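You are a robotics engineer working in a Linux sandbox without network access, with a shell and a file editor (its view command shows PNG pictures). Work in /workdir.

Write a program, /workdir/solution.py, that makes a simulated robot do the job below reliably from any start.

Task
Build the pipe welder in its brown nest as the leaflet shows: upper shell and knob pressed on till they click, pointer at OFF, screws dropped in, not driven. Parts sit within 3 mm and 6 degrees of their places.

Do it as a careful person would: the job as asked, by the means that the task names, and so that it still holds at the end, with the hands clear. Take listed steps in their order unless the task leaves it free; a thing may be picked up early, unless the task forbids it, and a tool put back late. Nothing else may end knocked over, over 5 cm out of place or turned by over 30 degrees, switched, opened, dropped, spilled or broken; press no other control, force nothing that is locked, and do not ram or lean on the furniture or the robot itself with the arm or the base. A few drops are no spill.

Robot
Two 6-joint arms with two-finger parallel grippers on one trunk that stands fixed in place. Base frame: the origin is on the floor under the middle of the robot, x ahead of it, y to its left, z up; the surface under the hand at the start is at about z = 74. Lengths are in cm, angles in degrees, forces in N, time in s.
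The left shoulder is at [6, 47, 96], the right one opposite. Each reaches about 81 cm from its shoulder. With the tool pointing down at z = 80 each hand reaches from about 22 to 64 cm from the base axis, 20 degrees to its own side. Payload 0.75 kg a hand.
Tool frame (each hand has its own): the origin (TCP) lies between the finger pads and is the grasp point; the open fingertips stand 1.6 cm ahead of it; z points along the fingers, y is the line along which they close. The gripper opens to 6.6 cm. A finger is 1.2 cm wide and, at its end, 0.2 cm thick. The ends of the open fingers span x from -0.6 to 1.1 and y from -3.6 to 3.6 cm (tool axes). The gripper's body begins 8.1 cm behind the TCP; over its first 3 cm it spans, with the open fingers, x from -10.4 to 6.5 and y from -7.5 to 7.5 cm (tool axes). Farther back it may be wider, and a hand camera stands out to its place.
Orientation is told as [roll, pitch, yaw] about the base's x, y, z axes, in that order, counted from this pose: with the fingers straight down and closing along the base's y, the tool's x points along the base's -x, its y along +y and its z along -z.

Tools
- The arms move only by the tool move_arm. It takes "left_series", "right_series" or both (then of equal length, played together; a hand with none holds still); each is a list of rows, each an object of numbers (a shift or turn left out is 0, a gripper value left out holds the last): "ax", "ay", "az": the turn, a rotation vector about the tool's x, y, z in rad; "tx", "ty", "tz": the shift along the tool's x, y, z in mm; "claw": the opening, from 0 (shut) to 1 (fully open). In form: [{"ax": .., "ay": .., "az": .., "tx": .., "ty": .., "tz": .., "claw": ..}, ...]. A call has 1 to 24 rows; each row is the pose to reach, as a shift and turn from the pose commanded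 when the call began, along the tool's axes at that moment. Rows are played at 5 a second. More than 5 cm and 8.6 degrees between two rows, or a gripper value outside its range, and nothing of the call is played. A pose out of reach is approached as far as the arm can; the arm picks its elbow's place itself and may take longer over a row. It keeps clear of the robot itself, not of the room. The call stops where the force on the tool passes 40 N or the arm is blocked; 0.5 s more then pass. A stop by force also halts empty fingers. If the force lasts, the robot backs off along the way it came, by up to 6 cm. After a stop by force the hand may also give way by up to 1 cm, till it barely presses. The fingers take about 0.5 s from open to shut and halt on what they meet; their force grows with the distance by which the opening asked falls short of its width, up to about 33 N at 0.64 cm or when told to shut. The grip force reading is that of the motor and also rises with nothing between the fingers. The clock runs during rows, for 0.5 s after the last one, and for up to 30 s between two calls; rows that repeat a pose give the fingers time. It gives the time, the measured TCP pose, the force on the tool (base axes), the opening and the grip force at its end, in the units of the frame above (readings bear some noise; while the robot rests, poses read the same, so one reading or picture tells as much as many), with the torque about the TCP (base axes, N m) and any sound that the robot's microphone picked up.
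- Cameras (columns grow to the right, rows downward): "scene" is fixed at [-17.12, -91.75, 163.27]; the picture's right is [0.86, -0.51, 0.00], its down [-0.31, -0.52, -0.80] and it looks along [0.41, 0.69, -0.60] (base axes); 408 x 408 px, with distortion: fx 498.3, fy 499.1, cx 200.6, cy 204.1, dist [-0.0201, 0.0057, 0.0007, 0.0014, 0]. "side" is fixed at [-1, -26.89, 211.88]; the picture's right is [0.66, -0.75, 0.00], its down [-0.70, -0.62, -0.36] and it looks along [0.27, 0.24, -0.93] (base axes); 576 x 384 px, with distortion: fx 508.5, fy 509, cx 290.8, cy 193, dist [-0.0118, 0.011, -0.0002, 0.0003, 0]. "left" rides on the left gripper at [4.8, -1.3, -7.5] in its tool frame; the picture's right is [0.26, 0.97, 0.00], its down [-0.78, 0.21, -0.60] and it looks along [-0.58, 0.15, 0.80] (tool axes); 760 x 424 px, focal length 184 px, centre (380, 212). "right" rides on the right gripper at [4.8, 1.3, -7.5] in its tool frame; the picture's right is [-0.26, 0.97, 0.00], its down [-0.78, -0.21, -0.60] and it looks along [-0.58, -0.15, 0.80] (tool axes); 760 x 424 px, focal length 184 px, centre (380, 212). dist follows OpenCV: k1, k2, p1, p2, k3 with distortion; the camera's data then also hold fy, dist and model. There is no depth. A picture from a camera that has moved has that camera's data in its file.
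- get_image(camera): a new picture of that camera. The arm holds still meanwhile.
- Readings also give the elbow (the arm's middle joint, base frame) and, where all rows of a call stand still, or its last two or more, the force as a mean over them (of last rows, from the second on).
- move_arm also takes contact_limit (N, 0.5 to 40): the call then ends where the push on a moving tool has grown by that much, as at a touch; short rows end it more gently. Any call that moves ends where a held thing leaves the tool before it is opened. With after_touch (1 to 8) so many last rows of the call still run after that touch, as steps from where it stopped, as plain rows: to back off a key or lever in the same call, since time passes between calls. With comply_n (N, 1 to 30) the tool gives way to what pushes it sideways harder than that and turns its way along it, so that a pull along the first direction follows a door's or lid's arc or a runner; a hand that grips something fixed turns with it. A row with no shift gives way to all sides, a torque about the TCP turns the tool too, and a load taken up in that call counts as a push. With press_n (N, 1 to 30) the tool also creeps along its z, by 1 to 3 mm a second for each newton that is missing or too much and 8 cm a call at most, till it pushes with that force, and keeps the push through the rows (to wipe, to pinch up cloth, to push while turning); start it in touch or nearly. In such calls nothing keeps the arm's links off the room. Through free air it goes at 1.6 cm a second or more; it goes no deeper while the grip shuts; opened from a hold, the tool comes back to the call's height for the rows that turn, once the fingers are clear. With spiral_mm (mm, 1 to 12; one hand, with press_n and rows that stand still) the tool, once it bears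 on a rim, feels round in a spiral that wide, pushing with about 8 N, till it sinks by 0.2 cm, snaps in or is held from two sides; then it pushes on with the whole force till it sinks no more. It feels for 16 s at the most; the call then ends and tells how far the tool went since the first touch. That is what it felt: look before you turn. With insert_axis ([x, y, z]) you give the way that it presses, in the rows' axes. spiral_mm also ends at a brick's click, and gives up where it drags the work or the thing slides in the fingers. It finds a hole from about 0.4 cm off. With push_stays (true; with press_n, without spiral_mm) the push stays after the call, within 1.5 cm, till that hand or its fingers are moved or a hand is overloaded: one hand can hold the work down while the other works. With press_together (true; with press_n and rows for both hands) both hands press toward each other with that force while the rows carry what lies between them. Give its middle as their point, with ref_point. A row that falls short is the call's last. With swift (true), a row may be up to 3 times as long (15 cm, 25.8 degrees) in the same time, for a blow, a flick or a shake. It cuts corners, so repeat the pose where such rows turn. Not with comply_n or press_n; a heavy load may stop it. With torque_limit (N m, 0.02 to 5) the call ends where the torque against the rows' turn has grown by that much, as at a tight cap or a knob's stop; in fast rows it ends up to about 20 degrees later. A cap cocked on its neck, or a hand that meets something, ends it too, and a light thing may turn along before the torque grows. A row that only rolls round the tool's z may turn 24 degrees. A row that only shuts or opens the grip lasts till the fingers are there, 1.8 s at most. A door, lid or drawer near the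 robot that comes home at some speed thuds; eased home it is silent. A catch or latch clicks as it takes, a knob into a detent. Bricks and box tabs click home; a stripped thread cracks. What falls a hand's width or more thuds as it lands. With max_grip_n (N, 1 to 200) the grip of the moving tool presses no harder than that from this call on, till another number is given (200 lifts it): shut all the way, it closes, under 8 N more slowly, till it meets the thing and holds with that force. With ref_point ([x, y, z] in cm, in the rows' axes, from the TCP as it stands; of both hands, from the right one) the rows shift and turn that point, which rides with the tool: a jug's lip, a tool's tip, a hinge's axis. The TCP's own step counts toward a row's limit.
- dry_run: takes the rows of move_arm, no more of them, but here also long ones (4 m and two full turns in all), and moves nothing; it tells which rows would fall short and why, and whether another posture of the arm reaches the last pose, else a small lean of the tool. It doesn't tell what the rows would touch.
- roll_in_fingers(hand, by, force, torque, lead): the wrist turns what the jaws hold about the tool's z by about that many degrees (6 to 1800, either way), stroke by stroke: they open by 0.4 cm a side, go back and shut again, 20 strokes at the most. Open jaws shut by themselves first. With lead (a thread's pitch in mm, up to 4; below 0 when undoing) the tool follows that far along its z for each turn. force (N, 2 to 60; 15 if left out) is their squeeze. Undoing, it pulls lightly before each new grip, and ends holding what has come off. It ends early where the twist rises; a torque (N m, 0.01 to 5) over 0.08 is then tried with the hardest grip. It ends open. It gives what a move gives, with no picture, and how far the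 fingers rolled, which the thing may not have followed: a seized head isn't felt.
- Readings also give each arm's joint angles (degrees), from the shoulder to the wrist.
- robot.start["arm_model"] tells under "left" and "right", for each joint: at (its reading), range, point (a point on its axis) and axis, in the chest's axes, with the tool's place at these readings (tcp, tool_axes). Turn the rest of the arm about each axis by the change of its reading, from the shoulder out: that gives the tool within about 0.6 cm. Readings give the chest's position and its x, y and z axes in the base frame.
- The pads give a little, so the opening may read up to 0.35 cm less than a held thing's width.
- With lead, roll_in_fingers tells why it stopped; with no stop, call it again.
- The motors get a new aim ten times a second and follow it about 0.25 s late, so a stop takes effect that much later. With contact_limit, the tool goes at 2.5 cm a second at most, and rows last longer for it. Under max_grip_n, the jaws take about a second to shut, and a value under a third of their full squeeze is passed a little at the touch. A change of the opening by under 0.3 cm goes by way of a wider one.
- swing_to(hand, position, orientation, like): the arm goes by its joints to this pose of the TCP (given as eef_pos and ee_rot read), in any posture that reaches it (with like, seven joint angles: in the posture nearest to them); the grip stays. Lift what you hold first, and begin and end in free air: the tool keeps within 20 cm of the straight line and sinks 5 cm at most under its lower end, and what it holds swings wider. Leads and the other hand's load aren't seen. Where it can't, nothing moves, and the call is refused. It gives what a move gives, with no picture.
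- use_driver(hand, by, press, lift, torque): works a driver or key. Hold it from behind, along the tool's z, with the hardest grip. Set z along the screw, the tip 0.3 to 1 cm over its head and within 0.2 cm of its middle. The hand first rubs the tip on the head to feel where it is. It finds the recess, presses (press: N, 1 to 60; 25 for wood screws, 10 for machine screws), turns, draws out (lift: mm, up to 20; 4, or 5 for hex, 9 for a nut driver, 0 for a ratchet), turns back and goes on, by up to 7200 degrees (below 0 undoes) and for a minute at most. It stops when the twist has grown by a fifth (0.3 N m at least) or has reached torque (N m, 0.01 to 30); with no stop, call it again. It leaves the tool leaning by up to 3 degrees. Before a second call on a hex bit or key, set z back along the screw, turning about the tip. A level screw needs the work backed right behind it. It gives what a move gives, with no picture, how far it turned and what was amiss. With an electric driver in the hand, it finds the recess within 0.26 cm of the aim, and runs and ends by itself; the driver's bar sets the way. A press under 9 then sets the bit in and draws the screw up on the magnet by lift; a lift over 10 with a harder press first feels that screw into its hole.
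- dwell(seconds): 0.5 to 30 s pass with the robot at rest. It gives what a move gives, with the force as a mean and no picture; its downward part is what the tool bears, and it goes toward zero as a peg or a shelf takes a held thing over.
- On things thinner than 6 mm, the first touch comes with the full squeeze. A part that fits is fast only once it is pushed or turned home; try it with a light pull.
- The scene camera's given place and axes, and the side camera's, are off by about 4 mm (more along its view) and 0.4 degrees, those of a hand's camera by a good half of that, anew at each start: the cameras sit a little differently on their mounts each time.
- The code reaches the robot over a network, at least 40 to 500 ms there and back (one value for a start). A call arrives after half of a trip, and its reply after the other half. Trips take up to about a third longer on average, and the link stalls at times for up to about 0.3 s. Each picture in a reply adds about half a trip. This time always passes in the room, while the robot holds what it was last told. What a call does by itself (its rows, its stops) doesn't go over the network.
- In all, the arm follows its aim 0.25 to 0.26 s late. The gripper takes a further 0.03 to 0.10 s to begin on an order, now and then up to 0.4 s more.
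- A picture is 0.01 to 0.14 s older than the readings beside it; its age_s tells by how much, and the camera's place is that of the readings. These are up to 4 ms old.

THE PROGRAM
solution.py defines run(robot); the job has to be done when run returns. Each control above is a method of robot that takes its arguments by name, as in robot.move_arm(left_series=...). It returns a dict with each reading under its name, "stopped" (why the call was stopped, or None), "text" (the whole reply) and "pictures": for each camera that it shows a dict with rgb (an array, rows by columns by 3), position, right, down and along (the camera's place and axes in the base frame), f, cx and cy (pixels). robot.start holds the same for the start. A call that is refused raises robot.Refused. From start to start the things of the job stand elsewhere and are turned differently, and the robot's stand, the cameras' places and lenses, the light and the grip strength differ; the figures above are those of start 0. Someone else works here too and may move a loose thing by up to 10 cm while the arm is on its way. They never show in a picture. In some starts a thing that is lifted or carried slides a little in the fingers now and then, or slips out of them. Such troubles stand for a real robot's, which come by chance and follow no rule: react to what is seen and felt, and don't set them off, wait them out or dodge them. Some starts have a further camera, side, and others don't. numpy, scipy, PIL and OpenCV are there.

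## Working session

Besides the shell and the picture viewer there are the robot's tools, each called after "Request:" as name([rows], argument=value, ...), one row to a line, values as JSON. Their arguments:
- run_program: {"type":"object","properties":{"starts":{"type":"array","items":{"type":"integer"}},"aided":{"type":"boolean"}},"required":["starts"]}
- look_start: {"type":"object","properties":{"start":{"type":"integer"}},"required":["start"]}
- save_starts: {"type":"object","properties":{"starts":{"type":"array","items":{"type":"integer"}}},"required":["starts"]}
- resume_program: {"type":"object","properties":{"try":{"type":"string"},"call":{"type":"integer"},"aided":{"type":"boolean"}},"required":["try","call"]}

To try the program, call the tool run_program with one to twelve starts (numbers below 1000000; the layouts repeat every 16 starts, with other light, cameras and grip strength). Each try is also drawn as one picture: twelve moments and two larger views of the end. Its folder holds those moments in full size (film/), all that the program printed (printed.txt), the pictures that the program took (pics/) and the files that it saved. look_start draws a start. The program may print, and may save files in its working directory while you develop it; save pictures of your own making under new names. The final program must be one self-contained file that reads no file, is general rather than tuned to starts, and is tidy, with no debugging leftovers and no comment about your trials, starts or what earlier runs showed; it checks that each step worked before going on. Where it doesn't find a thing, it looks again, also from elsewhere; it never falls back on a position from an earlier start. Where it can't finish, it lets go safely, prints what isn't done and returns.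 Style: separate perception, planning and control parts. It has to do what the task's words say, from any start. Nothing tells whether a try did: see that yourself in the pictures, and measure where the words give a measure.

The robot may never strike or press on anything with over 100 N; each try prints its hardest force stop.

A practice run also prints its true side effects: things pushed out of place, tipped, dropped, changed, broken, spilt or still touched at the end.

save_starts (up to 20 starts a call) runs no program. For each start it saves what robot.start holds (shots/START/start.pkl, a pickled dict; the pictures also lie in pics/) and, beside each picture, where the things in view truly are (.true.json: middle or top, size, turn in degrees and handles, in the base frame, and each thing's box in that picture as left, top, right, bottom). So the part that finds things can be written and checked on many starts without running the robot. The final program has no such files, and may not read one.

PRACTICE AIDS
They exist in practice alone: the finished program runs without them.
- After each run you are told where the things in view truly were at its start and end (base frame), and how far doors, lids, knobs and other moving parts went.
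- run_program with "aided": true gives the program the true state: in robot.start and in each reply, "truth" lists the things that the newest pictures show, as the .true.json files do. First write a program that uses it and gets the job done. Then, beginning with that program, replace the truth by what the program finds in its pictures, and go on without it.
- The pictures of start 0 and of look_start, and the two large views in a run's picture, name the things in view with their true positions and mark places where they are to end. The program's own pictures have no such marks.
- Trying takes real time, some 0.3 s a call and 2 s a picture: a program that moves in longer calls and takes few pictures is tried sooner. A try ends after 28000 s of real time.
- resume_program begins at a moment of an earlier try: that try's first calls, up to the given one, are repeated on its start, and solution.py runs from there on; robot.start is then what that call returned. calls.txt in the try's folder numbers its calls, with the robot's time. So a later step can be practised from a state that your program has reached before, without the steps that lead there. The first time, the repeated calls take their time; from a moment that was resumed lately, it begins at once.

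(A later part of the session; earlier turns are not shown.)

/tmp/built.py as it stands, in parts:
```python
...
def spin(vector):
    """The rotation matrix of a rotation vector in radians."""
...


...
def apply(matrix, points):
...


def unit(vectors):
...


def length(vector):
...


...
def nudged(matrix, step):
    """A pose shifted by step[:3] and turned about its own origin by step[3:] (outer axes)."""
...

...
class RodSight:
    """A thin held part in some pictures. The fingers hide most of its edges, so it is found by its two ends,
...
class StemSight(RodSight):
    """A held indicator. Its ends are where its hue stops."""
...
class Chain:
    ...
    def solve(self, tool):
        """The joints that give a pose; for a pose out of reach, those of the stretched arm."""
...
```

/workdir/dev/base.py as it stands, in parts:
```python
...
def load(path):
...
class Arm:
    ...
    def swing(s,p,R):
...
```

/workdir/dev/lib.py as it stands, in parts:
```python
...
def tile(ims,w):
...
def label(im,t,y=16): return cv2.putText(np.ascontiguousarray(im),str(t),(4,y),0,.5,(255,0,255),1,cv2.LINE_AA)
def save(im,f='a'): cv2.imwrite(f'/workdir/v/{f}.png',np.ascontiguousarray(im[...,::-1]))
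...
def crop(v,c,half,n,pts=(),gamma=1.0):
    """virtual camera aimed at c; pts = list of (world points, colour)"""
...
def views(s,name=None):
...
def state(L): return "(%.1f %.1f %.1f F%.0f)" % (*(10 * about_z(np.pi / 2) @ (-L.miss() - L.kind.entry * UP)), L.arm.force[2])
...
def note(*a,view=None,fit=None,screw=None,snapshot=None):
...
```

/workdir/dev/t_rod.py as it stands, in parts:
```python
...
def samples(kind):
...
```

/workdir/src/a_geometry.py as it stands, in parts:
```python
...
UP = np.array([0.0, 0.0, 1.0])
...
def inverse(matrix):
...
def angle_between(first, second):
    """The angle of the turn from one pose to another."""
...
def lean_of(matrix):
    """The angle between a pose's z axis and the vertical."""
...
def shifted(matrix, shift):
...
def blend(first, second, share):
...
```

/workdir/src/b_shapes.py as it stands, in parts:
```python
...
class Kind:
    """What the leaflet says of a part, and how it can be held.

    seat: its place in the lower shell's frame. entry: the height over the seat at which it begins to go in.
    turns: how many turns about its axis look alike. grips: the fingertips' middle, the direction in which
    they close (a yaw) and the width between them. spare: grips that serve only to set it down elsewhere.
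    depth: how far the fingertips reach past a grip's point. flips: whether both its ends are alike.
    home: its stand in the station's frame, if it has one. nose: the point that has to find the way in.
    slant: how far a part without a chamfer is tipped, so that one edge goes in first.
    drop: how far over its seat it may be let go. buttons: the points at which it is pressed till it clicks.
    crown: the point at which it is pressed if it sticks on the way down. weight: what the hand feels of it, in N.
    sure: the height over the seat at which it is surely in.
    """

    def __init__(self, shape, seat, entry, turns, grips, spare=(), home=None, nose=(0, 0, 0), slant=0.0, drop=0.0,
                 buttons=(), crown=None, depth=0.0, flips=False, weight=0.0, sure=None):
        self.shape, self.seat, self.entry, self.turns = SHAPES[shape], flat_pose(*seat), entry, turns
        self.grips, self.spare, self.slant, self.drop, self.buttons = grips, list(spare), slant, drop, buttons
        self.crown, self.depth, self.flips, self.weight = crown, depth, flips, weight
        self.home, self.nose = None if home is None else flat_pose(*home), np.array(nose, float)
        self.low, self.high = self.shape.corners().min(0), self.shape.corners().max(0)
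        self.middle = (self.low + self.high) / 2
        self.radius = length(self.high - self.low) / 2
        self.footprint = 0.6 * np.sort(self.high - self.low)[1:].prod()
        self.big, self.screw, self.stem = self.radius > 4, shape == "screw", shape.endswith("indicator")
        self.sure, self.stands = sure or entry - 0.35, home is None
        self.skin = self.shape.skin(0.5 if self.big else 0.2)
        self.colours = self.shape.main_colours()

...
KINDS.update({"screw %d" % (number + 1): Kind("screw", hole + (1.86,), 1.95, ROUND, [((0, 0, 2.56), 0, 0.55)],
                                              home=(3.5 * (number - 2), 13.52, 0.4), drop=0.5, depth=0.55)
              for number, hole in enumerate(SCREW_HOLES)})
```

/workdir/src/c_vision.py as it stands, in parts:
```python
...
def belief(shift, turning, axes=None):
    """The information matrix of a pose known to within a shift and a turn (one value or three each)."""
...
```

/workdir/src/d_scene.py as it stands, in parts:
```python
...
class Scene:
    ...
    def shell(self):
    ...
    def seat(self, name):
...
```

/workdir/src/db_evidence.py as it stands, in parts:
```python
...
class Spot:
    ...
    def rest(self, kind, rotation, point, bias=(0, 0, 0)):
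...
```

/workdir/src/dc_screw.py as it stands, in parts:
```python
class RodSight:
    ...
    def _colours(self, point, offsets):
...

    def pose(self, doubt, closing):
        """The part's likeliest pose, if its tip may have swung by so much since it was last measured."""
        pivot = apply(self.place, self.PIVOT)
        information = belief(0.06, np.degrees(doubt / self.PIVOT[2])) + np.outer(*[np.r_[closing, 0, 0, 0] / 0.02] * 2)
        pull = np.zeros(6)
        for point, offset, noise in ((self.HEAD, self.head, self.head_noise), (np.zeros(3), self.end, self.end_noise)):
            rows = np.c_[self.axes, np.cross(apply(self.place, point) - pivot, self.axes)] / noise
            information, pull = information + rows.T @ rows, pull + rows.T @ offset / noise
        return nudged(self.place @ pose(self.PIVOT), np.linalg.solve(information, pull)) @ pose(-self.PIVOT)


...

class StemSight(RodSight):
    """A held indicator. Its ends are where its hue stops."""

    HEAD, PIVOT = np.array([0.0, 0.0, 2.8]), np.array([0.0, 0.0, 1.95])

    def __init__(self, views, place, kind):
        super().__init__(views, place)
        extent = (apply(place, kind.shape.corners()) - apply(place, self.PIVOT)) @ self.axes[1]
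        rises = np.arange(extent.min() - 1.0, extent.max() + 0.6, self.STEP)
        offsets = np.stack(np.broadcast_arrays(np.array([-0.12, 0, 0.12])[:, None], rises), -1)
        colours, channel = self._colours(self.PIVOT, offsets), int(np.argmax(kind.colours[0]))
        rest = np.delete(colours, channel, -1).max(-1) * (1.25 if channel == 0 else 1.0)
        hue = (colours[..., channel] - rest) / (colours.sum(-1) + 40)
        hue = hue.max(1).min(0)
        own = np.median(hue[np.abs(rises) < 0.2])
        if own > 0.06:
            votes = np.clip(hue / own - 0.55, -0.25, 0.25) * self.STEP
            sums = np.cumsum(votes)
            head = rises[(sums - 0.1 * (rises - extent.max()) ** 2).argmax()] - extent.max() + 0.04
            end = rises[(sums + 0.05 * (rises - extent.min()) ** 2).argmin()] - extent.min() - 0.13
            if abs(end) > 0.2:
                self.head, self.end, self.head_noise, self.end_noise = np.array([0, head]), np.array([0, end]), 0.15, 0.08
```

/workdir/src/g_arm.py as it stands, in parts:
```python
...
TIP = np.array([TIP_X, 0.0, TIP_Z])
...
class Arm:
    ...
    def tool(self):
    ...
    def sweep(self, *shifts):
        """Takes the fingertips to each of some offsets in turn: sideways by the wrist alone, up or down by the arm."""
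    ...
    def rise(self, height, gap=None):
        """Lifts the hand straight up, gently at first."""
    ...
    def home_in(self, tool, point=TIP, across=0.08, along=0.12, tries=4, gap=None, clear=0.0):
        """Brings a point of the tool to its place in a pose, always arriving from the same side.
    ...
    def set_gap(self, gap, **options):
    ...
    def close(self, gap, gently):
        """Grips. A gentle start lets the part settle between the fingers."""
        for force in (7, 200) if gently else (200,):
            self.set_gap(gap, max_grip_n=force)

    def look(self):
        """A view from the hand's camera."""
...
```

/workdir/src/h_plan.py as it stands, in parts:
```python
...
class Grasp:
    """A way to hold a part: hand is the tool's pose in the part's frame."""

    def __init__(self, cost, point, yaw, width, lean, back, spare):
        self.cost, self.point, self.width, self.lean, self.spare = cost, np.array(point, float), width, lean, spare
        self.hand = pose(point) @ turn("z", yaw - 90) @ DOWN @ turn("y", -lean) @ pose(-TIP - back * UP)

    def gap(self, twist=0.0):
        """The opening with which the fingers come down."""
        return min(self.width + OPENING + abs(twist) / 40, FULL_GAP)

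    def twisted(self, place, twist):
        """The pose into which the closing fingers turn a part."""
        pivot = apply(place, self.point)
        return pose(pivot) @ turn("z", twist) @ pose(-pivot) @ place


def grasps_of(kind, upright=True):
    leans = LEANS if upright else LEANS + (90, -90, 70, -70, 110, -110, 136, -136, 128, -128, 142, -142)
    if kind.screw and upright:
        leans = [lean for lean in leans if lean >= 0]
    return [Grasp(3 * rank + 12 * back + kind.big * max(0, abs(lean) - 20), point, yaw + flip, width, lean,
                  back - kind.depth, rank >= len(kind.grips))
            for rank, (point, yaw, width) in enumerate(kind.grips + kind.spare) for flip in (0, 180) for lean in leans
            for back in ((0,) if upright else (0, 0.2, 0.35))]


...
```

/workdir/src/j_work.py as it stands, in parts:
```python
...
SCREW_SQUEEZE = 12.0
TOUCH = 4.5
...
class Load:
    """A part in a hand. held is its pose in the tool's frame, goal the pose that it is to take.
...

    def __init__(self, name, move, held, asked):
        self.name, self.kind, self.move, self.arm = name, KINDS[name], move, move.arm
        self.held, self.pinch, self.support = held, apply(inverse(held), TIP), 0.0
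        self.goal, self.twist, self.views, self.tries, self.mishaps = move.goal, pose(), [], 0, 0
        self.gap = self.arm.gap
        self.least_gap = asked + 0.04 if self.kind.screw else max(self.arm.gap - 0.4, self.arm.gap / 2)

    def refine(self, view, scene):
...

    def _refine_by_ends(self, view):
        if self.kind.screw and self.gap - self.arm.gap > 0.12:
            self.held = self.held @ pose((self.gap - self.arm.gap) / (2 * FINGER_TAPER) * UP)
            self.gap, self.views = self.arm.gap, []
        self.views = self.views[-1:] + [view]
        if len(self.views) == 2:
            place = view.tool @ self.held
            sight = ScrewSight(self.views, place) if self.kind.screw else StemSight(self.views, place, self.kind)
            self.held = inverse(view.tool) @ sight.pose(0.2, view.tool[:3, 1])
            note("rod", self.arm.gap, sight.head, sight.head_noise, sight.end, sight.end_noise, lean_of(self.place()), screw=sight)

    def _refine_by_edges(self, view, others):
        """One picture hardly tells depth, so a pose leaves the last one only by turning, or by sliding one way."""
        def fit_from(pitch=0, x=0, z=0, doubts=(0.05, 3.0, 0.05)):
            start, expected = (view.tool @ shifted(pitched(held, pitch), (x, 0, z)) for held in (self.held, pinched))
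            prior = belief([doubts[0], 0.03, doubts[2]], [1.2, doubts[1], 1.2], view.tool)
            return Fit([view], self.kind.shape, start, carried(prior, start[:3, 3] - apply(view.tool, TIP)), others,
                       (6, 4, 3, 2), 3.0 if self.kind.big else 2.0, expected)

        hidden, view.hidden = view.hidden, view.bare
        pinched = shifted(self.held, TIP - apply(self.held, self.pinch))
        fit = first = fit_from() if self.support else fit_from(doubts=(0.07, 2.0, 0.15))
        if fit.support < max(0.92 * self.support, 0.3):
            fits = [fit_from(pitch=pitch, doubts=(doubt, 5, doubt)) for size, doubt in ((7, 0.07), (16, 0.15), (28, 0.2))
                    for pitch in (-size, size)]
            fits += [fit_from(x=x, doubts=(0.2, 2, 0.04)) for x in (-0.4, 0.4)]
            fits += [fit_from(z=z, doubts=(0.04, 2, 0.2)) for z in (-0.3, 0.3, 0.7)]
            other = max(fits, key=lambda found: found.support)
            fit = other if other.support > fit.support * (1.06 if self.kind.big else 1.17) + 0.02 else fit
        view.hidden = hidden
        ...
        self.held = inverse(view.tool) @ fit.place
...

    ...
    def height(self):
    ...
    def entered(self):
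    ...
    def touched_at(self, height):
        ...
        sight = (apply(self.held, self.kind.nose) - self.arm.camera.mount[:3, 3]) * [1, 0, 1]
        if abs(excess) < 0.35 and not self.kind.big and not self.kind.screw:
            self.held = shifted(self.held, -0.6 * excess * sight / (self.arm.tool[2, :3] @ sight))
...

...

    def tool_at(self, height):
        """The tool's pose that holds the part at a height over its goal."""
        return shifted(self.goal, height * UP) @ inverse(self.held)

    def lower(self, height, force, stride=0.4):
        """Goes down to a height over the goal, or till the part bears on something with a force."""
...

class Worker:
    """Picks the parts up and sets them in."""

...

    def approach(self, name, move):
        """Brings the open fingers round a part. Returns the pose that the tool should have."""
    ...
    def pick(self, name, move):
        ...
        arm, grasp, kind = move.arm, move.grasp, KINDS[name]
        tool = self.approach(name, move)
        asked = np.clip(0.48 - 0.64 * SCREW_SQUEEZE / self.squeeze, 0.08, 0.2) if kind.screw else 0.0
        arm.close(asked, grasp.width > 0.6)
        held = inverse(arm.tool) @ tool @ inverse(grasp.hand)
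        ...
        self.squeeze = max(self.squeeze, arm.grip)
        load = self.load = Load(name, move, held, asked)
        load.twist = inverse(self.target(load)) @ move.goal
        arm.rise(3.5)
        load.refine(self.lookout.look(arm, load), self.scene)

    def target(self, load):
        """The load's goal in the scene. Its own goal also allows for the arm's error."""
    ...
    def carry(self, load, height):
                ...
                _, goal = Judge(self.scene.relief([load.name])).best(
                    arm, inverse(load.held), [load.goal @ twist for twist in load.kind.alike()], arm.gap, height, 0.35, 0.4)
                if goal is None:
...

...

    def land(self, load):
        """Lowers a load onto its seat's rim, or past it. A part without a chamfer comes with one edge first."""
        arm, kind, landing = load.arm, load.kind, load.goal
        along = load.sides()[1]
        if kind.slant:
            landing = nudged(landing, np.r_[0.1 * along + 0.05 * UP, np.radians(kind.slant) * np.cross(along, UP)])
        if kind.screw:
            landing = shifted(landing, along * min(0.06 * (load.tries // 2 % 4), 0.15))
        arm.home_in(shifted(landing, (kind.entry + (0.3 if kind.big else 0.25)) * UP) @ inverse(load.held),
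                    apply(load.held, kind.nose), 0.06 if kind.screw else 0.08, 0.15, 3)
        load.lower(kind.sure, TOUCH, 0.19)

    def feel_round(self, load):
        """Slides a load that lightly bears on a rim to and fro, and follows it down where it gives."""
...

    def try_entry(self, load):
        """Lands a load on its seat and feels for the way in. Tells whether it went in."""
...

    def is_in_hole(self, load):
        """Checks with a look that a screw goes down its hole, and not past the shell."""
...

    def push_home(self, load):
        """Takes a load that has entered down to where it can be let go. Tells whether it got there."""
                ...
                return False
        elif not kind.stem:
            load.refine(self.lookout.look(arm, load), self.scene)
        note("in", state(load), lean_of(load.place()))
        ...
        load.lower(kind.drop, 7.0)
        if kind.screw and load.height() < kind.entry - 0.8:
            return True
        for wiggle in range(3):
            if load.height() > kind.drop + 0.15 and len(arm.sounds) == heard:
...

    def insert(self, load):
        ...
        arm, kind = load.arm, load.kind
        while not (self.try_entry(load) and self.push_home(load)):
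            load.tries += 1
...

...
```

```bash
cd /workdir; awk '$1>=1235 && $1<=1345' runs/026_start39/log.txt | grep -v " look " | cut -c1-170 | head -50; echo; awk '$1>=1080 && $1<=1112' runs/026_start42/log.txt | grep -v " look " | cut -c1-170; echo; awk '$1>=1005 && $1<=1025' runs/026_start40/log.txt | grep -v " look " | cut -c1-170; echo; awk '$1>=125 && $1<=160' runs/026_start39/log.txt | grep -v " look " | cut -c1-170;  awk '$1>=855 && $1<=875' runs/026_start39/log.txt | grep -v " look " | cut -c1-170
```

```text
1239 c757 TRY screw 4 IN (-0.6 0.3 -5.6 F2) 
1239 c758 hole 0.03 -0.19 0.03 [0.00 0.03] 0.42 (-0.5 0.3 -5.6 F2) #143
1239 c758 in (-0.5 0.3 -5.6 F2) 0.47 
1245 c763 open 1.75 1.74 0.00 -0.80 
1248 c766 standing screw 4 sc 0.7 q 0.14 sup 0.44 [0.3 -0.3 0.3|0.3 0.3 -0.0] True #144
1248 c766 TRUTH screw 4 [-0.02 -0.01 -0.06] yaw 1 tilt 5 
1248 c766 STEP screw 4 True cpu 111.84 
1248 c766 ATTEMPT screw 5 0 
1248 c766 PLAN screw 5 right 0.55 24 0 True 14.77 
1252 c768 measure screw 5 0.39 42 [0.1 -0.1 0.0|0.0 0.0 0.0] #145
1260 c772 near screw 5 2.35 [-0.08 -0.07 -0.13] 2.30 
1262 c773 STOPPED stopped in row 1 (right hand): the held thing left the tool; the commanded pose is now the measured one 
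1262 c773 MISHAP stopped in row 1 (right hand): the held thing left the tool; the commanded pose is now the measured one 
1262 c773 ATTEMPT screw 5 1 
1274 c780 standing screw 5 sc 0.4 q 0.26 sup 0.32 [2.5 0.5 0.5|15.1 -14.6 0.1] True #146
1274 c780 PLAN screw 5 right 0.55 0 0 True 12.42 
1279 c782 measure screw 5 0.32 37 [-0.0 -0.0 0.1|0.5 0.7 0.2] #147
1284 c785 near screw 5 2.35 [0.01 0.01 -0.03] 2.50 
1286 c786 grip screw 5 0.48 20.60 4.60 
1289 c789 STOPPED stopped in row 2 (right hand): the held thing left the tool; the commanded pose is now the measured one 
1289 c789 MISHAP stopped in row 2 (right hand): the held thing left the tool; the commanded pose is now the measured one 
1289 c789 ATTEMPT screw 5 2 
1300 c795 standing screw 5 sc 0.4 q 0.45 sup 0.27 [2.2 0.2 0.4|15.9 -15.5 0.0] True #148
1300 c795 PLAN screw 5 right 0.55 0 0 True 20.53 
1304 c797 measure screw 5 0.30 35 [-0.0 -0.0 0.1|-0.5 0.1 -0.1] #149
1310 c800 near screw 5 2.35 [0.04 0.01 -0.08] 1.90 
1312 c801 grip screw 5 0.36 11.80 -0.10 
1315 c802 STOPPED stopped in row 7 (right hand): the force on the tool passed its limit at 40 N (the readings are from after the 
1315 c802 MISHAP stopped in row 7 (right hand): the force on the tool passed its limit at 40 N (the readings are from after the stop); the commanded pose is now the measu
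1315 c802 ATTEMPT screw 5 3 
1316 c803 STOPPED stopped in row 6 (right hand): the force on the tool passed its limit at 40 N (the readings are from after the 
1316 c803 MISHAP stopped in row 6 (right hand): the force on the tool passed its limit at 40 N (the readings are from after the stop); the commanded pose is now the measu
1316 c803 ATTEMPT screw 5 4 
1318 c804 STOPPED stopped in row 5 (right hand): the force on the tool passed its limit at 40 N (the readings are from after the 
1318 c804 MISHAP stopped in row 5 (right hand): the force on the tool passed its limit at 40 N (the readings are from after the stop); the commanded pose is now the measu
1318 c804 ATTEMPT screw 5 5 
1320 c805 STOPPED stopped in row 8 (right hand): the held thing left the tool; the commanded pose is now the measured one 
1320 c805 MISHAP stopped in row 8 (right hand): the held thing left the tool; the commanded pose is now the measured one 
1320 c805 ATTEMPT screw 5 6 
1331 c811 standing screw 5 sc 0.4 q 0.16 sup 0.32 [3.2 0.8 5.1|24.1 -22.1 0.4] True #150
1331 c811 PLAN screw 5 right 0.55 0 0 True 32.63 
1336 c813 measure screw 5 0.19 38 [0.1 -0.2 -0.0|0.1 0.1 0.1] #151
1336 c813 shows screw 5 0.09 of 0.4 
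1336 c813 MISHAP the screw 5 isn't where it was 
1336 c813 TRUTH screw 5 [-10.01 1.45 -0.06] yaw 0 tilt 0 
1336 c813 STEP screw 5 False cpu 118.05 

1083 c636 open 1.75 1.76 0.00 -0.30 
1086 c639 standing screw 3 sc 0.6 q 0.05 sup 0.39 [-0.0 0.0 -0.1|-0.0 -0.0 -0.0] True #129
1086 c639 TRUTH screw 3 [-0.02 -0.09 -0.06] yaw 1 tilt 0 
1086 c639 STEP screw 3 True cpu 108.94 
1086 c639 ATTEMPT screw 4 0 
1086 c639 PLAN screw 4 right 0.55 32 0 True 18.45 
1096 c642 measure screw 4 0.42 41 [0.1 -0.0 0.0|-0.0 0.0 0.0] #130
1102 c645 near screw 4 2.35 [0.00 0.02 0.04] 3.00 
1104 c646 grip screw 4 0.46 14.50 2.50 
1107 c649 STOPPED stopped in row 2 (right hand): the held thing left the tool; the commanded pose is now the measured one 
1107 c649 MISHAP stopped in row 2 (right hand): the held thing left the tool; the commanded pose is now the measured one 
1107 c649 ATTEMPT screw 4 1 

1005 c569 standing pointer knob sc 0.8 q 0.33 sup 0.45 [-0.2 0.5 -0.0|-0.5 0.3 -0.2] True #112
1005 c569 STEP pointer knob True cpu 102.65 
1005 c569 ATTEMPT screw 1 0 
1005 c569 PLAN screw 1 right 0.55 8 0 True 8.06 
1010 c571 measure screw 1 0.48 38 [-0.0 0.1 0.0|-0.0 0.0 -0.0] #113
1018 c575 near screw 1 2.35 [0.15 -0.00 0.21] 1.30 
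1020 c576 grip screw 1 0.46 14.50 3.00 
1021 c577 STOPPED stopped in row 6 (right hand): the held thing left the tool; the commanded pose is now the measured one 
1021 c577 MISHAP stopped in row 6 (right hand): the held thing left the tool; the commanded pose is now the measured one 
1021 c577 ATTEMPT screw 1 1 

131 c59 measure lower shell 0.55 1234 [0.0 1.0 0.2|0.3 -0.1 -0.0] #13
133 c60 near lower shell 5.35 [0.05 -0.09 0.07] 4.10 
135 c62 grip lower shell 3.67 31.40 4.60 
137 c64 held lower shell 0.54 1227 [-1.0 -0.5 -0.8|-0.9 0.4 0.8]  #14
141 c65 STOPPED stopped in row 15 (left hand): the held thing left the tool; the commanded pose is now the measured one 
141 c65 MISHAP stopped in row 15 (left hand): the held thing left the tool; the commanded pose is now the measured one 
141 c65 ATTEMPT lower shell 1 
858 c501 measure heater unit 0.63 444 [0.2 0.2 0.5|-0.5 0.1 0.0] #99
866 c505 near heater unit 6.60 [-0.03 0.01 -0.02] 3.10 
869 c507 grip heater unit 5.46 32.40 4.30 
871 c509 MISHAP the heater unit slipped out 
871 c509 ATTEMPT heater unit 1 
872 c510 STOPPED stopped in row 1 (left hand): the held thing left the tool; the commanded pose is now the measured one 
872 c510 MISHAP stopped in row 1 (left hand): the held thing left the tool; the commanded pose is now the measured one 
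872 c510 ATTEMPT heater unit 2 
```

```bash
cd /workdir; python - <<'EOF'
import re
p='src/dc_screw.py'; s=open(p).read()
a=s.index('    def pose(self, doubt, closing):'); b=s.index('class StemSight')
s=s[:a]+'''    def pose(self, slide, swing, closing):
        """The part's likeliest pose, if it may have slid and its tip swung by so much since it was last measured."""
        pivot = apply(self.place, self.PIVOT)
        information = belief(slide, np.degrees(swing / self.PIVOT[2])) + np.outer(*[np.r_[closing, 0, 0, 0] / 0.02] * 2)
        pull = np.zeros(6)
        for point, offset, noise in ((self.HEAD, self.head, self.head_noise), (np.zeros(3), self.end, self.end_noise)):
            rows = np.c_[self.axes, np.cross(apply(self.place, point) - pivot, self.axes)] / noise
            information, pull = information + rows.T @ rows, pull + rows.T @ offset / noise
        return nudged(self.place @ pose(self.PIVOT), np.linalg.solve(information, pull)) @ pose(-self.PIVOT)


class ScrewSight(RodSight):
    """A held screw. Its shank shows as a band of one colour, unlike what lies to either side of it.

    sunk: how much of it a hole hides. clarity: how sharply the band ends.
    """

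    CONTRASTS = np.array([[0.12, 0.12, 0.12], [0.7, -0.7, 0], [0.45, 0.45, -0.9]])

    def __init__(self, views, place, sunk=0.0):
        super().__init__(views, place)
        span = (self.HEAD[2] - sunk) * self.slant
        rises, sides = np.arange(max(span - 0.6, 0.3), -1.0, -self.STEP), np.arange(-0.7, 0.71, self.STEP)
        middles = np.stack(np.broadcast_arrays(sides[:, None] * (1 - rises / max(span, 0.7)), rises), -1)
        votes = self._votes(sunk * UP, middles, (rises > 0.15) & (rises < 0.8))
        scores = np.cumsum(votes, 1) * self.STEP - 0.4 * rises ** 2 - 0.2 * sides[:, None] ** 2
        side, end = np.unravel_index(scores.argmax(), scores.shape)
        self.end = middles[side, end] - [0, 0.04]
        self.clarity = float(votes[side, max(end - 12, 0):end + 1].mean() - votes[side, end:end + 12].mean())
        self.end_noise = 0.05 / np.clip(self.clarity, 0.1, 0.9) ** 1.5

    def _votes(self, origin, middles, shank):
        """For points on some lines from the head, how much more they look like its shank than like the ground."""
        left, *inner, right = (self._colours(origin, middles + [side, 0]) @ self.CONTRASTS.T
                               for side in (-0.25, -0.06, 0, 0.06, 0.25))
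        inner, between = np.mean(inner, 0), right - left
        spread = np.sum(between ** 2, -1)
        ground = left + np.clip(np.sum((inner - left) * between, -1) / (spread + 1), 0.1, 0.9)[..., None] * between
        contrast = np.median(inner[:, :, shank], (0, 2))[:, None] - ground
        strength = np.sum(contrast ** 2, -1)
        share = np.clip(np.sum((inner - ground) * contrast, -1) / (strength + 1), 0, 1)
        return ((2 * share - 1) * strength / (strength + 200 + 0.15 * spread)).mean(0)


'''+s[b:]
open(p,'w').write(s)
EOF
cat > dev/t_rod3.py <<'EOF'
from t_rod import *
rows=[];ims=[]
for s,n,d,V,place,*rest in samples('hole'):
    print(len(rest),rest[-1] if np.isscalar(rest[-1]) else type(rest[-1]),d.keys()); break
EOF
cd dev; python t_rod3.py; cat st2.py
```

```text
2 <class 'numpy.ndarray'> dict_keys(['head', 'tilt', 'tip', 'bel', 'lean', 'gap', 'F', 'centre', 'u', 'call'])
from lib import *
import lib
# st2.py run... : replay all screw steps; collects sights with the true screw
LOG['f']=open('/dev/null','w'); LOG['pics']=False
DATA=[]; ctx={}
def truth_now():
    wk,R,s=ctx['wk'],ctx['R'],ctx['s']; L=wk.load; arm=L.arm
    M=wk.scene.station@inverse(station_pose(s)); T=arm.tool; tip=apply(T,TIP)
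    x=min((x for x in R.all if x['name']=='shell screw'),key=lambda x:length(apply(M,x['centre'])-tip)); c=apply(M,x['centre']); t=np.radians(x['tilt'])
    us=np.array([[np.sin(t)*np.cos(b),np.sin(t)*np.sin(b),np.cos(t)] for b in np.radians(np.arange(0,360,5))])
    hs=apply(inverse(T),c+1.2*us)-TIP; i=np.argmin(((hs-ctx['H'])**2*[1,4,.3]).sum(1)); ctx['H']=hs[i]*[1,0,1]*.5+ctx['H']*.5
    hole=apply(wk.scene.seat(L.name),[0,0,1.95]); A=np.array([np.cross(UP,unit(T[:3,1]*[1,1,0])),unit(T[:3,1]*[1,1,0]),UP])
    return dict(head=hs[i],tilt=x['tilt'],tip=A@(c-1.36*us[i]-hole),bel=A@(L.place()[:3,3]-hole),lean=tool_lean(T),gap=arm.gap,F=arm.force[2],centre=c,u=us[i],call=LOG['calls'])
def line(tag,d,*more): print('%s %s c%d %-5s l%2d gap %.2f F%2.0f head %4.1f %4.1f t%2d tip %s bel %s'%(ctx['s'],ctx['name'][-1],d['call'],tag,d['lean'],d['gap'],d['F'],10*d['head'][0],10*d['head'][2],d['tilt'],(10*d['tip']).round(1),(10*d['bel']).round(1)),*more,flush=True)
o_send=Arm._send
def send(arm,*a,**k):
    try: o_send(arm,*a,**k)
    finally:
        if ctx['wk'].load is not None: truth_now()
Arm._send=send
o_try=Worker.try_entry
def try_entry(w,L):
    r=o_try(w,L); line('IN' if r else 'no',truth_now()); return r
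Worker.try_entry=try_entry
o_hole=Worker.is_in_hole
def hole(w,L):
    r=o_hole(w,L); d=truth_now(); S=ctx['S']; line(' hole',d,r,S.end.round(2),S.head.round(2)); DATA.append(('hole',ctx['s'],ctx['name'],d,slim(S.views),S.place,L.held,apply(w.scene.seat(L.name),[0,0,1.95]))); return r
Worker.is_in_hole=hole
def slim(vs):
    o=[]
    for v in vs:
        n=View.__new__(View); n.__dict__={k:x for k,x in v.__dict__.items() if k not in ('bare',)}; o.append(n.__dict__)
    return o
o_init=ScrewSight.__init__
def init(S,views,place,sunk=0.0):
    o_init(S,views,place,sunk); ctx['S']=S
    if len(views)==2: DATA.append(('rod',ctx['s'],ctx['name'],truth_now(),slim(views),place,ctx['wk'].load.held,ctx['wk'].load.tries))
ScrewSight.__init__=init
o_pick=Worker.pick
def pick(w,*a): ctx['H']=np.array([0,0,-.5]); o_pick(w,*a)
Worker.pick=pick
for run in sorted(sum([glob.glob('/workdir/runs/%s_start*'%r) for r in sys.argv[1:]],[])):
    run=os.path.basename(run); s=int(run.split('start')[1]); DATA=[]
    for l in open('/workdir/runs/%s/log.txt'%run):
        w=l.split()
        if len(w)>3 and w[2]=='ATTEMPT' and w[3]=='screw':
            R,wk,name=restore(run,int(w[1][1:])); ctx.update(R=R,wk=wk,s=s,name=name); ctx.setdefault('H',np.array([0,0,-.5]))
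            try:
                if wk.upset: wk.recover()
                if wk.load is None and w[5]!='0' and not wk.lookout.locate(name,True): continue
                wk.advance(name,False)
            except (Mishap,SystemExit,StopIteration) as e: print(s,name,str(e)[:60])
    pickle.dump(DATA,open('/tmp/screw_%s.pkl'%run,'wb'))
```

```bash
cd /workdir/dev; cat > t_rod3.py <<'EOF'
from t_rod import *
rows=[];ims=[]
for s,n,d,V,place,held,hole in samples('hole'):
    # rod from the true head to the hole
    head=d['centre']+1.2*d['u']; u=unit(head-hole); ax=np.cross(UP,u); R=spin(unit(ax)*np.arccos(u[2])); P=pose(head-2.56*u,R); sunk=2.56-length(head-hole)
    S=ScrewSight(V,P,sunk); t=d['tip']; rim=t[:2]+(-t[2])*np.array([0,0])
    rows.append((s,n,d['call'],d['lean'],d['tilt'],*(10*t),sunk,*S.end,S.clarity))
    ims.append(label(crop(V[-1],hole+.6*UP,1.6,200,[([hole+S.end@S.axes],(255,0,0)),([hole],(0,0,255))],.8),'%d %s %.2f %.2f q%.1f'%(s,n[-1],*S.end,S.clarity)))
for r in rows: print('%d %s c%d l%2d t%2d tip %4.1f %4.1f %4.1f sunk %.2f end %5.2f %5.2f q %.2f'%r)
o=np.argsort([-abs(r[10]+.12)-abs(r[9]) for r in rows])
save(tile([ims[i] for i in o[:28]],7))
EOF
python t_rod3.py | awk '{print}' | sort -k14,14n | cut -c1-100 | awk 'NR<=16 || NR>56'
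```

```text
36 3 c774 l16 t24 tip 11.7  2.3 -3.9 sunk 0.60 end -0.05 -1.03 q -0.00
36 3 c737 l14 t24 tip 10.4  2.1 -2.9 sunk 0.51 end -0.09 -0.95 q 0.35
32 3 c717 l26 t12 tip  7.2 -1.9 -4.8 sunk 0.52 end  0.00 -0.82 q 1.11
36 3 c713 l16 t21 tip  8.9 -0.1 -3.2 sunk 0.49 end -0.20 -0.81 q 1.20
36 3 c660 l20 t15 tip  7.5 -0.2 -4.7 sunk 0.54 end -0.23 -0.79 q 1.31
36 3 c693 l17 t20 tip  6.9  0.7 -5.3 sunk 0.67 end  0.00 -0.77 q 1.14
32 3 c837 l30 t20 tip  8.7  0.1 -4.2 sunk 0.57 end  0.15 -0.76 q 1.17
32 3 c805 l32 t19 tip  9.7 -2.2 -2.3 sunk 0.36 end -0.14 -0.70 q 1.18
32 3 c667 l15 t12 tip  5.6  0.0 -4.8 sunk 0.53 end  0.08 -0.67 q 1.35
32 4 c1109 l45 t21 tip  9.4  1.2 -3.1 sunk 0.48 end  0.00 -0.67 q 1.20
32 3 c783 l37 t12 tip  6.8 -0.4 -4.7 sunk 0.51 end  0.17 -0.65 q 1.33
36 3 c837 l38 t10 tip  6.5  1.5 -4.9 sunk 0.52 end  0.10 -0.64 q 1.31
36 3 c633 l23 t12 tip  5.7  0.7 -4.8 sunk 0.53 end -0.18 -0.63 q 1.31
32 3 c863 l36 t17 tip  6.7 -0.4 -3.4 sunk 0.45 end  0.07 -0.60 q 1.13
36 3 c642 l19 t16 tip  7.5 -2.4 -3.6 sunk 0.42 end -0.52 -0.60 q 1.27
36 3 c724 l25 t13 tip  5.7  1.9 -3.8 sunk 0.44 end  0.03 -0.60 q 1.37
41 5 c735 l 0 t 0 tip -81.0 60.5 -20.1 sunk -7.56 end -0.20  0.07 q 0.51
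42 5 c730 l23 t 3 tip -0.3  0.8 -5.0 sunk 0.50 end  0.00 -0.16 q 1.39
43 2 c657 l 3 t 9 tip  0.8 -0.5 -9.9 sunk 0.99 end  0.03 -0.06 q 0.89
43 4 c718 l 6 t 1 tip -0.6  0.3 -6.1 sunk 0.61 end  0.03 -0.14 q 1.37
43 5 c744 l 2 t 2 tip  0.2  0.8 -6.1 sunk 0.61 end  0.00 -0.12 q 1.26
32 5 c1291 l40 t 1 tip  0.8 -0.4 -5.0 sunk 0.50 end  0.03 -0.14 q 1.45
36 2 c595 l33 t 1 tip  0.2  0.4 -5.1 sunk 0.51 end  0.03 -0.19 q 1.48
36 4 c968 l23 t 4 tip -0.8 -0.1 -6.3 sunk 0.64 end  0.03 -0.17 q 1.44
37 5 c759 l13 t 1 tip -1.3  0.8 -5.2 sunk 0.51 end  0.03 -0.12 q 1.44
38 1 c602 l30 t 1 tip  1.3  0.2 -4.8 sunk 0.48 end  0.03 -0.13 q 0.96
39 1 c655 l21 t 4 tip -0.1  1.6 -3.9 sunk 0.39 end  0.03 -0.17 q 1.28
39 2 c683 l23 t 2 tip  0.9  0.9 -5.9 sunk 0.59 end  0.03 -0.16 q 1.42
43 1 c612 l26 t 3 tip -0.7  0.9 -7.0 sunk 0.70 end  0.03 -0.14 q 1.03
43 2 c639 l 8 t14 tip -5.8 -0.3 -7.7 sunk 0.85 end  0.03 -0.12 q 1.27
34 1 c717 l24 t 1 tip  1.0  1.0 -6.0 sunk 0.60 end  0.05 -0.13 q 0.91
37 2 c617 l32 t 3 tip -2.1 -1.6 -6.1 sunk 0.60 end  0.05 -0.15 q 1.42
38 3 c675 l18 t 2 tip -0.7 -0.4 -4.0 sunk 0.40 end  0.05 -0.15 q 1.07
38 4 c714 l17 t 3 tip -1.2  0.4 -7.1 sunk 0.71 end  0.05 -0.11 q 1.51
39 4 c758 l33 t 5 tip  1.2  0.3 -6.0 sunk 0.61 end  0.05 -0.20 q 1.45
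42 3 c632 l35 t 2 tip -0.1 -0.2 -7.0 sunk 0.71 end  0.05 -0.16 q 1.48
36 5 c1032 l15 t 1 tip  0.7  1.5 -6.0 sunk 0.60 end  0.06 -0.17 q 1.50
37 4 c733 l26 t 3 tip -0.3  0.6 -7.0 sunk 0.70 end  0.08 -0.12 q 1.48
43 3 c684 l18 t 2 tip -0.3 -0.3 -7.0 sunk 0.70 end  0.08 -0.18 q 1.36
32 2 c563 l24 t 0 tip -118.2 62.7 -45.1 sunk -10.96 end  0.13 -0.08 q 1.06
32 5 c1255 l24 t 0 tip -24.0 107.0 -20.1 sunk -8.42 end  0.32 -0.04 q -0.00
```

View /workdir/v/a.png

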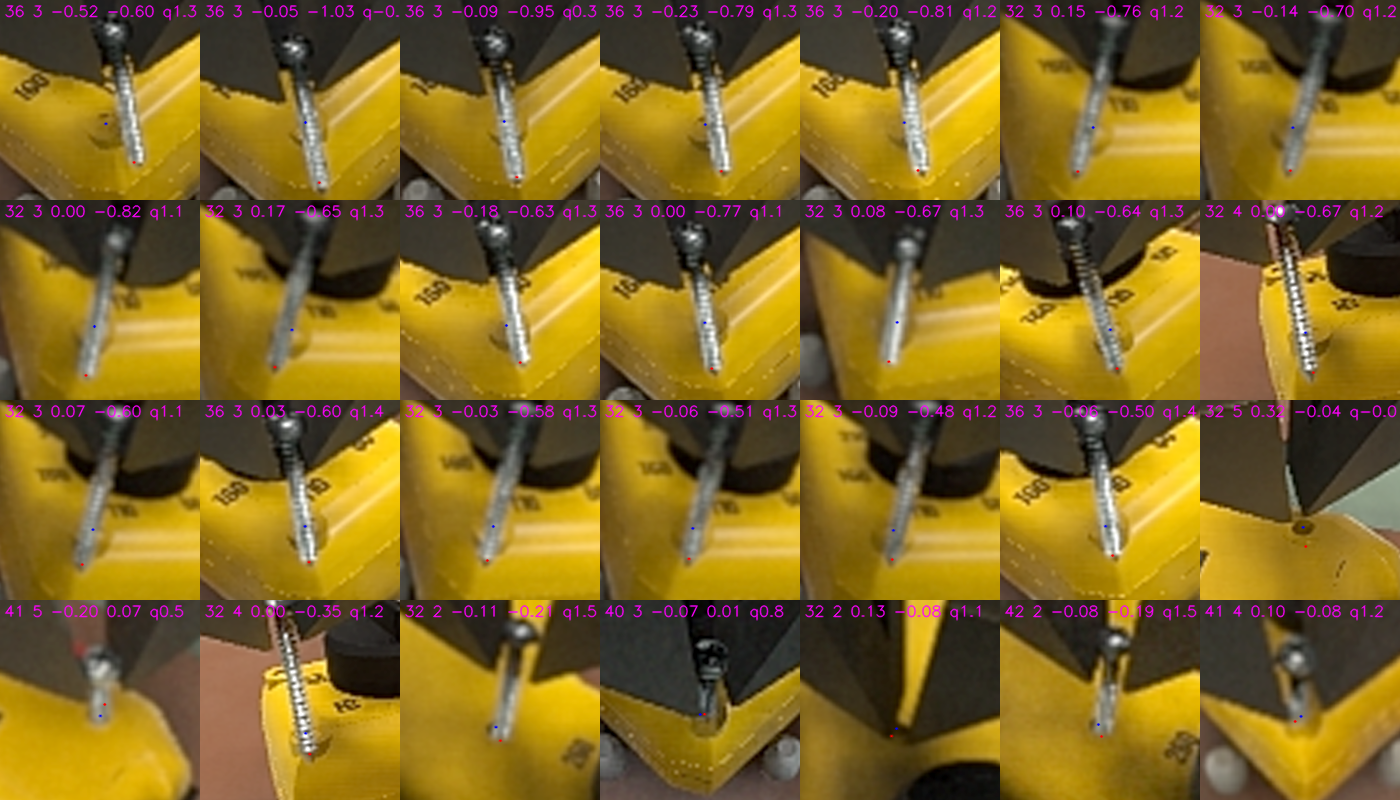

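```bash
cd /workdir; python - <<'EOF'
p='src/j_work.py'; s=open(p).read()
def rep(a,b,n=1):
    global s
    assert s.count(a)>=1,a
    s=s.replace(a,b,n)
rep('''    def __init__(self, name, move, held, asked):''','''    def __init__(self, name, move, held):''')
rep('''        self.gap = self.arm.gap
        self.least_gap = asked + 0.04 if self.kind.screw else max(self.arm.gap - 0.4, self.arm.gap / 2)
''','''        self.least_gap = max(self.arm.gap - 0.4, self.arm.gap / 2)
''')
a=s.index('    def _refine_by_ends'); b=s.index('    def _refine_by_edges')
s=s[:a]+'''    def _refine_by_ends(self, view):
        self.views = self.views[-1:] + [view]
        if len(self.views) == 2:
            self.held = inverse(view.tool) @ self._by_ends(view.tool @ self.held, view.tool[:3, 1])

    def _by_ends(self, place, closing):
        sight = StemSight(self.views, place, self.kind)
        note("rod", self.arm.gap, sight.head, sight.end, sight.end_noise, screw=sight)
        return sight.pose(0.06, 0.2, closing)

'''+s[b:]
rep('''        if abs(excess) < 0.35 and not self.kind.big and not self.kind.screw:''','''        if abs(excess) < 0.35 and not self.kind.big:''')
rep('''    def tool_at(self, height):
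        """The tool's pose that holds the part at a height over its goal."""
        return shifted(self.goal, height * UP) @ inverse(self.held)
''','''    def hand(self):
        """The tool's pose in the frame of the goal."""
        return inverse(self.held)

    def tool_at(self, height):
        """The tool's pose that holds the part at a height over its goal."""
        return shifted(self.goal, height * UP) @ self.hand()

    def landing(self):
        """The pose in which the part comes down. A part without a chamfer comes with one edge first."""
        along = self.sides()[1]
        tipping = np.r_[0.1 * along + 0.05 * UP, np.radians(self.kind.slant) * np.cross(along, UP)]
        return nudged(self.goal, tipping) if self.kind.slant else self.goal
''')
rep('''class Worker:''','''class HeldScrew(Load):
    """A screw, held by its head. The head stays put between the fingers, but the shank may swing.

    misses: where its tip has met the shell beside the hole.
    """

    OFFSETS = np.array(list(itertools.product(np.arange(-0.24, 0.25, 0.03), np.arange(-0.45, 0.46, 0.03))))

    def __init__(self, name, move, held):
        super().__init__(name, move, held)
        self.misses, self.touches = [], 0

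    def is_held(self):
        return self.arm.grip > 1.5

    def _by_ends(self, place, closing):
        sight = ScrewSight(self.views, place)
        note("rod", self.arm.gap, sight.end, sight.clarity, lean_of(self.place()), screw=sight)
        return sight.pose(0.005, 0.3, closing)

    def hand(self):
        """The hand stays turned as planned for a screw that hangs a little askew: the hole rights it."""
        planned, upright = self.move.grasp.hand, inverse(self.held)
        hand = blend(upright, planned, min(1.0, (7 + 10 * self.mishaps) / (angle_between(planned, upright) + 0.01)))
        return shifted(hand, -apply(hand @ self.held, self.kind.nose))

    def _level_axes(self):
        across = self.sides()[0]
        return np.array([across, np.cross(UP, across)])

    def landing(self):
        """Aims where the tip most likely finds the hole, after the misses so far."""
        def chance(tips, holes):
            return 0.8 * np.exp(-np.sum((tips - holes) ** 2, -1) / (2 * 0.11 ** 2))

        odds = (1 + np.sum((self.OFFSETS / [0.09, 0.18]) ** 2, 1)) ** -2
        for miss in self.misses:
            odds = odds * (1 - chance(miss, self.OFFSETS))
        aim = self.OFFSETS[(chance(self.OFFSETS[:, None], self.OFFSETS) @ odds).argmax()]
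        return shifted(self.goal, aim @ self._level_axes())

    def touched_at(self, height):
        """Notes a miss, and corrects how deep the screw sits by the height at which it met the shell."""
        self.misses.append(self._level_axes() @ -self.miss())
        excess = height - self.kind.entry + 0.07
        if -0.2 < excess < 0.35:
            self.touches += 1
            self.held = self.held @ pose(-excess / (self.touches + 0.7) * UP)

    def straighten(self):
        """Brings the head over the hole that the tip has entered."""
        offset = (self.goal[:3, 3] - apply(self.place(), RodSight.HEAD)) * [1, 1, 0]
        if length(offset) > 0.15:
            self.arm.sweep(offset / 2, offset + 0.04 * unit(offset), offset)

    def is_in_hole(self, view, hole):
        """Whether a view shows the shank ending at a hole, and not going down past the shell."""
        head = apply(view.tool @ self.held, RodSight.HEAD)
        place = pose(head, spin(np.cross(UP, unit(head - hole)))) @ pose(-RodSight.HEAD)
        sight = ScrewSight([view], place, RodSight.HEAD[2] - length(head - hole))
        note("hole", sight.end, sight.clarity, self.arm.gap, state(self), screw=sight)
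        return abs(sight.end[0]) < 0.22 and -0.32 < sight.end[1] < 0.2


class Worker:''')
rep('''        tool = self.approach(name, move)
        asked = np.clip(0.48 - 0.64 * SCREW_SQUEEZE / self.squeeze, 0.08, 0.2) if kind.screw else 0.0
''','''        tool, asked = self.approach(name, move), 0.0
        if kind.screw:
            asked = np.clip(0.48 - 0.64 * SCREW_SQUEEZE / self.squeeze, 0.08, 0.2)
            arm.set_gap(min(arm.gap, 1.6))
''')
rep('''        load = self.load = Load(name, move, held, asked)
        load.twist = inverse(self.target(load)) @ move.goal
        arm.rise(3.5)
''','''        load = (HeldScrew if kind.screw else Load)(name, move, held)
        load.twist = inverse(self.target(load)) @ move.goal
        arm.rise(3.5)
        self.load = load
''')
rep('''arm, inverse(load.held), [load.goal''','''arm, load.hand(), [load.goal''')
a=s.index('    def land(self, load):'); b=s.index('    def feel_round')
s=s[:a]+'''    def land(self, load):
        """Lowers a load onto its seat's rim, or past it."""
        kind = load.kind
        hover = kind.entry + (0.3 if kind.big or kind.screw else 0.25)
        load.arm.home_in(shifted(load.landing(), hover * UP) @ load.hand(), apply(load.held, kind.nose),
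                         0.06 if kind.screw else 0.08, 0.15, 3)
        load.lower(kind.sure, TOUCH, 0.19)

'''+s[b:]
a=s.index('    def is_in_hole(self, load):'); b=s.index('    def push_home')
s=s[:a]+'''    def feed_screw(self, load):
        """Lets a screw that seems to have entered down its hole. Tells whether it is in."""
        kind = load.kind
        load.lower(kind.entry - 0.55, TOUCH, 0.22)
        if load.height() < kind.entry - 0.4:
            view = self.lookout.look(load.arm, load)
            if load.is_in_hole(view, apply(self.scene.seat(load.name), kind.entry * UP)):
                load.straighten()
                load.lower(kind.drop, 7.0)
                note("down", state(load))
                return load.height() < kind.entry - 0.75
        load.touched_at(load.height())
        return False

'''+s[b:]
rep('''        if kind.screw:
            load.lower(kind.entry - 0.55, TOUCH, 0.22)
            if load.height() > kind.entry - 0.42 or not self.is_in_hole(load):
                return False
        elif not kind.stem:
''','''        if not kind.stem:
''')
rep('''        if kind.screw and load.height() < kind.entry - 0.8:
            return True
''','')
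rep('''        while not (self.try_entry(load) and self.push_home(load)):''','''        finish = self.feed_screw if kind.screw else self.push_home
        while not (self.try_entry(load) and finish(load)):''')
open(p,'w').write(s)

p='src/g_arm.py'; s=open(p).read()
rep('''        for force in (7, 200) if gently else (200,):
            self.set_gap(gap, max_grip_n=force)
''','''        for options in [{"max_grip_n": 7}, {"max_grip_n": 200}] if gently else [{}]:
            self.set_gap(gap, **options)
''')
open(p,'w').write(s)

p='src/h_plan.py'; s=open(p).read()
rep('''    def __init__(self, cost, point, yaw, width, lean, back, spare):''','''    def __init__(self, cost, point, yaw, width, lean, bite, spare):''')
rep('''pose(-TIP - back * UP)''','''pose(-TIP - bite)''')
rep('''"""A way to hold a part: hand is the tool's pose in the part's frame."""''','''"""A way to hold a part: hand is the tool's pose in the part's frame, bite the point's offset from the fingertips."""''')
rep('''back - kind.depth, rank''','''kind.bite + back * UP, rank''')
open(p,'w').write(s)

p='src/b_shapes.py'; s=open(p).read()
rep('''    depth: how far the fingertips reach past a grip's point. flips''','''    bite: where a grip's point lies from the fingertips, in the tool's axes. flips''')
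rep('''crown=None, depth=0.0,''','''crown=None, bite=(0, 0, 0),''')
rep('''self.crown, self.depth, self.flips, self.weight = crown, depth, flips, weight''','''self.crown, self.bite, self.flips, self.weight = crown, np.array(bite, float), flips, weight''')
rep('''drop=0.5, depth=0.55)''','''drop=0.5,
                                              bite=(-0.27, 0, -0.6))''')
open(p,'w').write(s)
EOF
grep -n "\.depth\|FINGER_TAPER" src/*.py; grep -n "def blend" -A6 src/a_geometry.py; grep -n "def spin" -A4 src/a_geometry.py; cat src/d_scene.py | sed -n 60,130p
```

```text
src/b_shapes.py:12:FINGER_TAPER = 0.102
src/b_shapes.py:22:    inner = gap / 2 + FINGER_TAPER * (TIP_Z - side[:, 1])
src/h_plan.py:10:        inner, outer = gap / 2 + FINGER_TAPER * rise, gap / 2 + 0.2 + 0.43 * min(rise, 5.6)
107:def blend(first, second, share):
108-    return nudged(first, difference(first, second) * share)
109-
110-
111-def circle(x, y, radius, count=16):
112-    angles = np.arange(count) * 2 * np.pi / count
113-    return np.c_[x + radius * np.cos(angles), y + radius * np.sin(angles)]
31:def spin(vector):
32-    """The rotation matrix of a rotation vector in radians."""
33-    return cv2.Rodrigues(np.asarray(vector, float))[0]
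34-
35-
36:def spin_vector(rotation):
37-    """The rotation vector, in radians, of a rotation matrix."""
38-    return Rotation.from_matrix(rotation[:3, :3]).as_rotvec()
39-
40-
        near = below - own > (below - own).max() - 1.2
        levers = (points[near] - centre - bias)[:, :2]
        limit = 0.1 if kind.big else 0.22
        lift, *slope = linprog([1, 0, 0], -np.c_[np.ones(len(levers)), levers], (own - below)[near],
                               bounds=[(None, None), (-limit, limit), (-limit, limit)]).x
        pivot = centre + bias
        place = pose(pivot + lift * UP, spin([slope[1], -slope[0], 0])) @ pose(-pivot) @ place
        if length(slope) < 0.03:
            break
    return place


class Scene:
    """Where the station and the parts are, as far as that is known."""

    def __init__(self, station):
        self.station = station
        self.leaflet = station @ flat_pose(-2, 18, 0)
        self.places = {name: station @ kind.home for name, kind in KINDS.items() if kind.home is not None}
        self.seated = []

    def shell(self):
        return self.places["lower shell"] if "lower shell" in self.seated else self.station @ SHELL_IN_NEST

    def seat(self, name):
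        return (self.station @ SHELL_IN_NEST if name == "lower shell" else self.shell()) @ KINDS[name].seat

    def seat_part(self, name, place=None):
        """Notes a part as seated. If its place was measured, all that is built moves with it."""
        self.places[name] = self.seat(name)
        self.seated += [] if name in self.seated else [name]
        if place is not None:
            self.places.update({other: place @ inverse(KINDS[name].seat) @ KINDS[other].seat for other in self.seated})

    def loose(self):
        """The parts that lie about, or whose places aren't known."""
        return [name for name, kind in KINDS.items() if name not in self.seated and not self.at_home(name)]

    def at_home(self, name):
        home = KINDS[name].home
        return home is not None and name in self.places and length((self.station @ home - self.places[name])[:3, 3]) < 0.6

    def in_seat(self, name):
        """Whether a part sits in its seat. One with a catch rests a little high until it is pressed."""
        kind = KINDS[name]
        aside, lift, turned = kind.offset(self.places[name], self.seat(name))
        return aside < 0.28 and lift < (0.45 if kind.buttons else 0.28) and turned < (6 if kind.big else 9)

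    def over_seat(self, name):
        """Whether a part has gone part of the way into its seat."""
        aside, lift, turned = KINDS[name].offset(self.places[name], self.seat(name))
        return aside < 0.45 and lift < 1.6 and turned < (13 if KINDS[name].big else 22)

    def stands(self, name):
        """The poses in which something holds a part: its seat, and its holder if it has one."""
        return [self.seat(name)] + ([] if KINDS[name].home is None else [self.station @ KINDS[name].home])

    def middle(self, name):
        return apply(self.places[name], KINDS[name].middle)

    def solids(self, without=(), near=None, radius=12.0):
        return [KINDS[name].shape.moved(place) for name, place in self.places.items() if name not in without
                and (near is None or length(self.middle(name) - near) < radius + KINDS[name].radius)]

    def backdrop(self, without=(), near=None, radius=6.0):
        """What may stand before or behind a part."""
        return join([(BENCH_TOP + STATION).moved(self.station)] + self.solids(without, near, radius))

    def relief(self, without=()):
        return Relief(self.station, [STATION.moved(self.station), LEAFLET_ROOM.moved(self.leaflet)]
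                      + self.solids(without))
```

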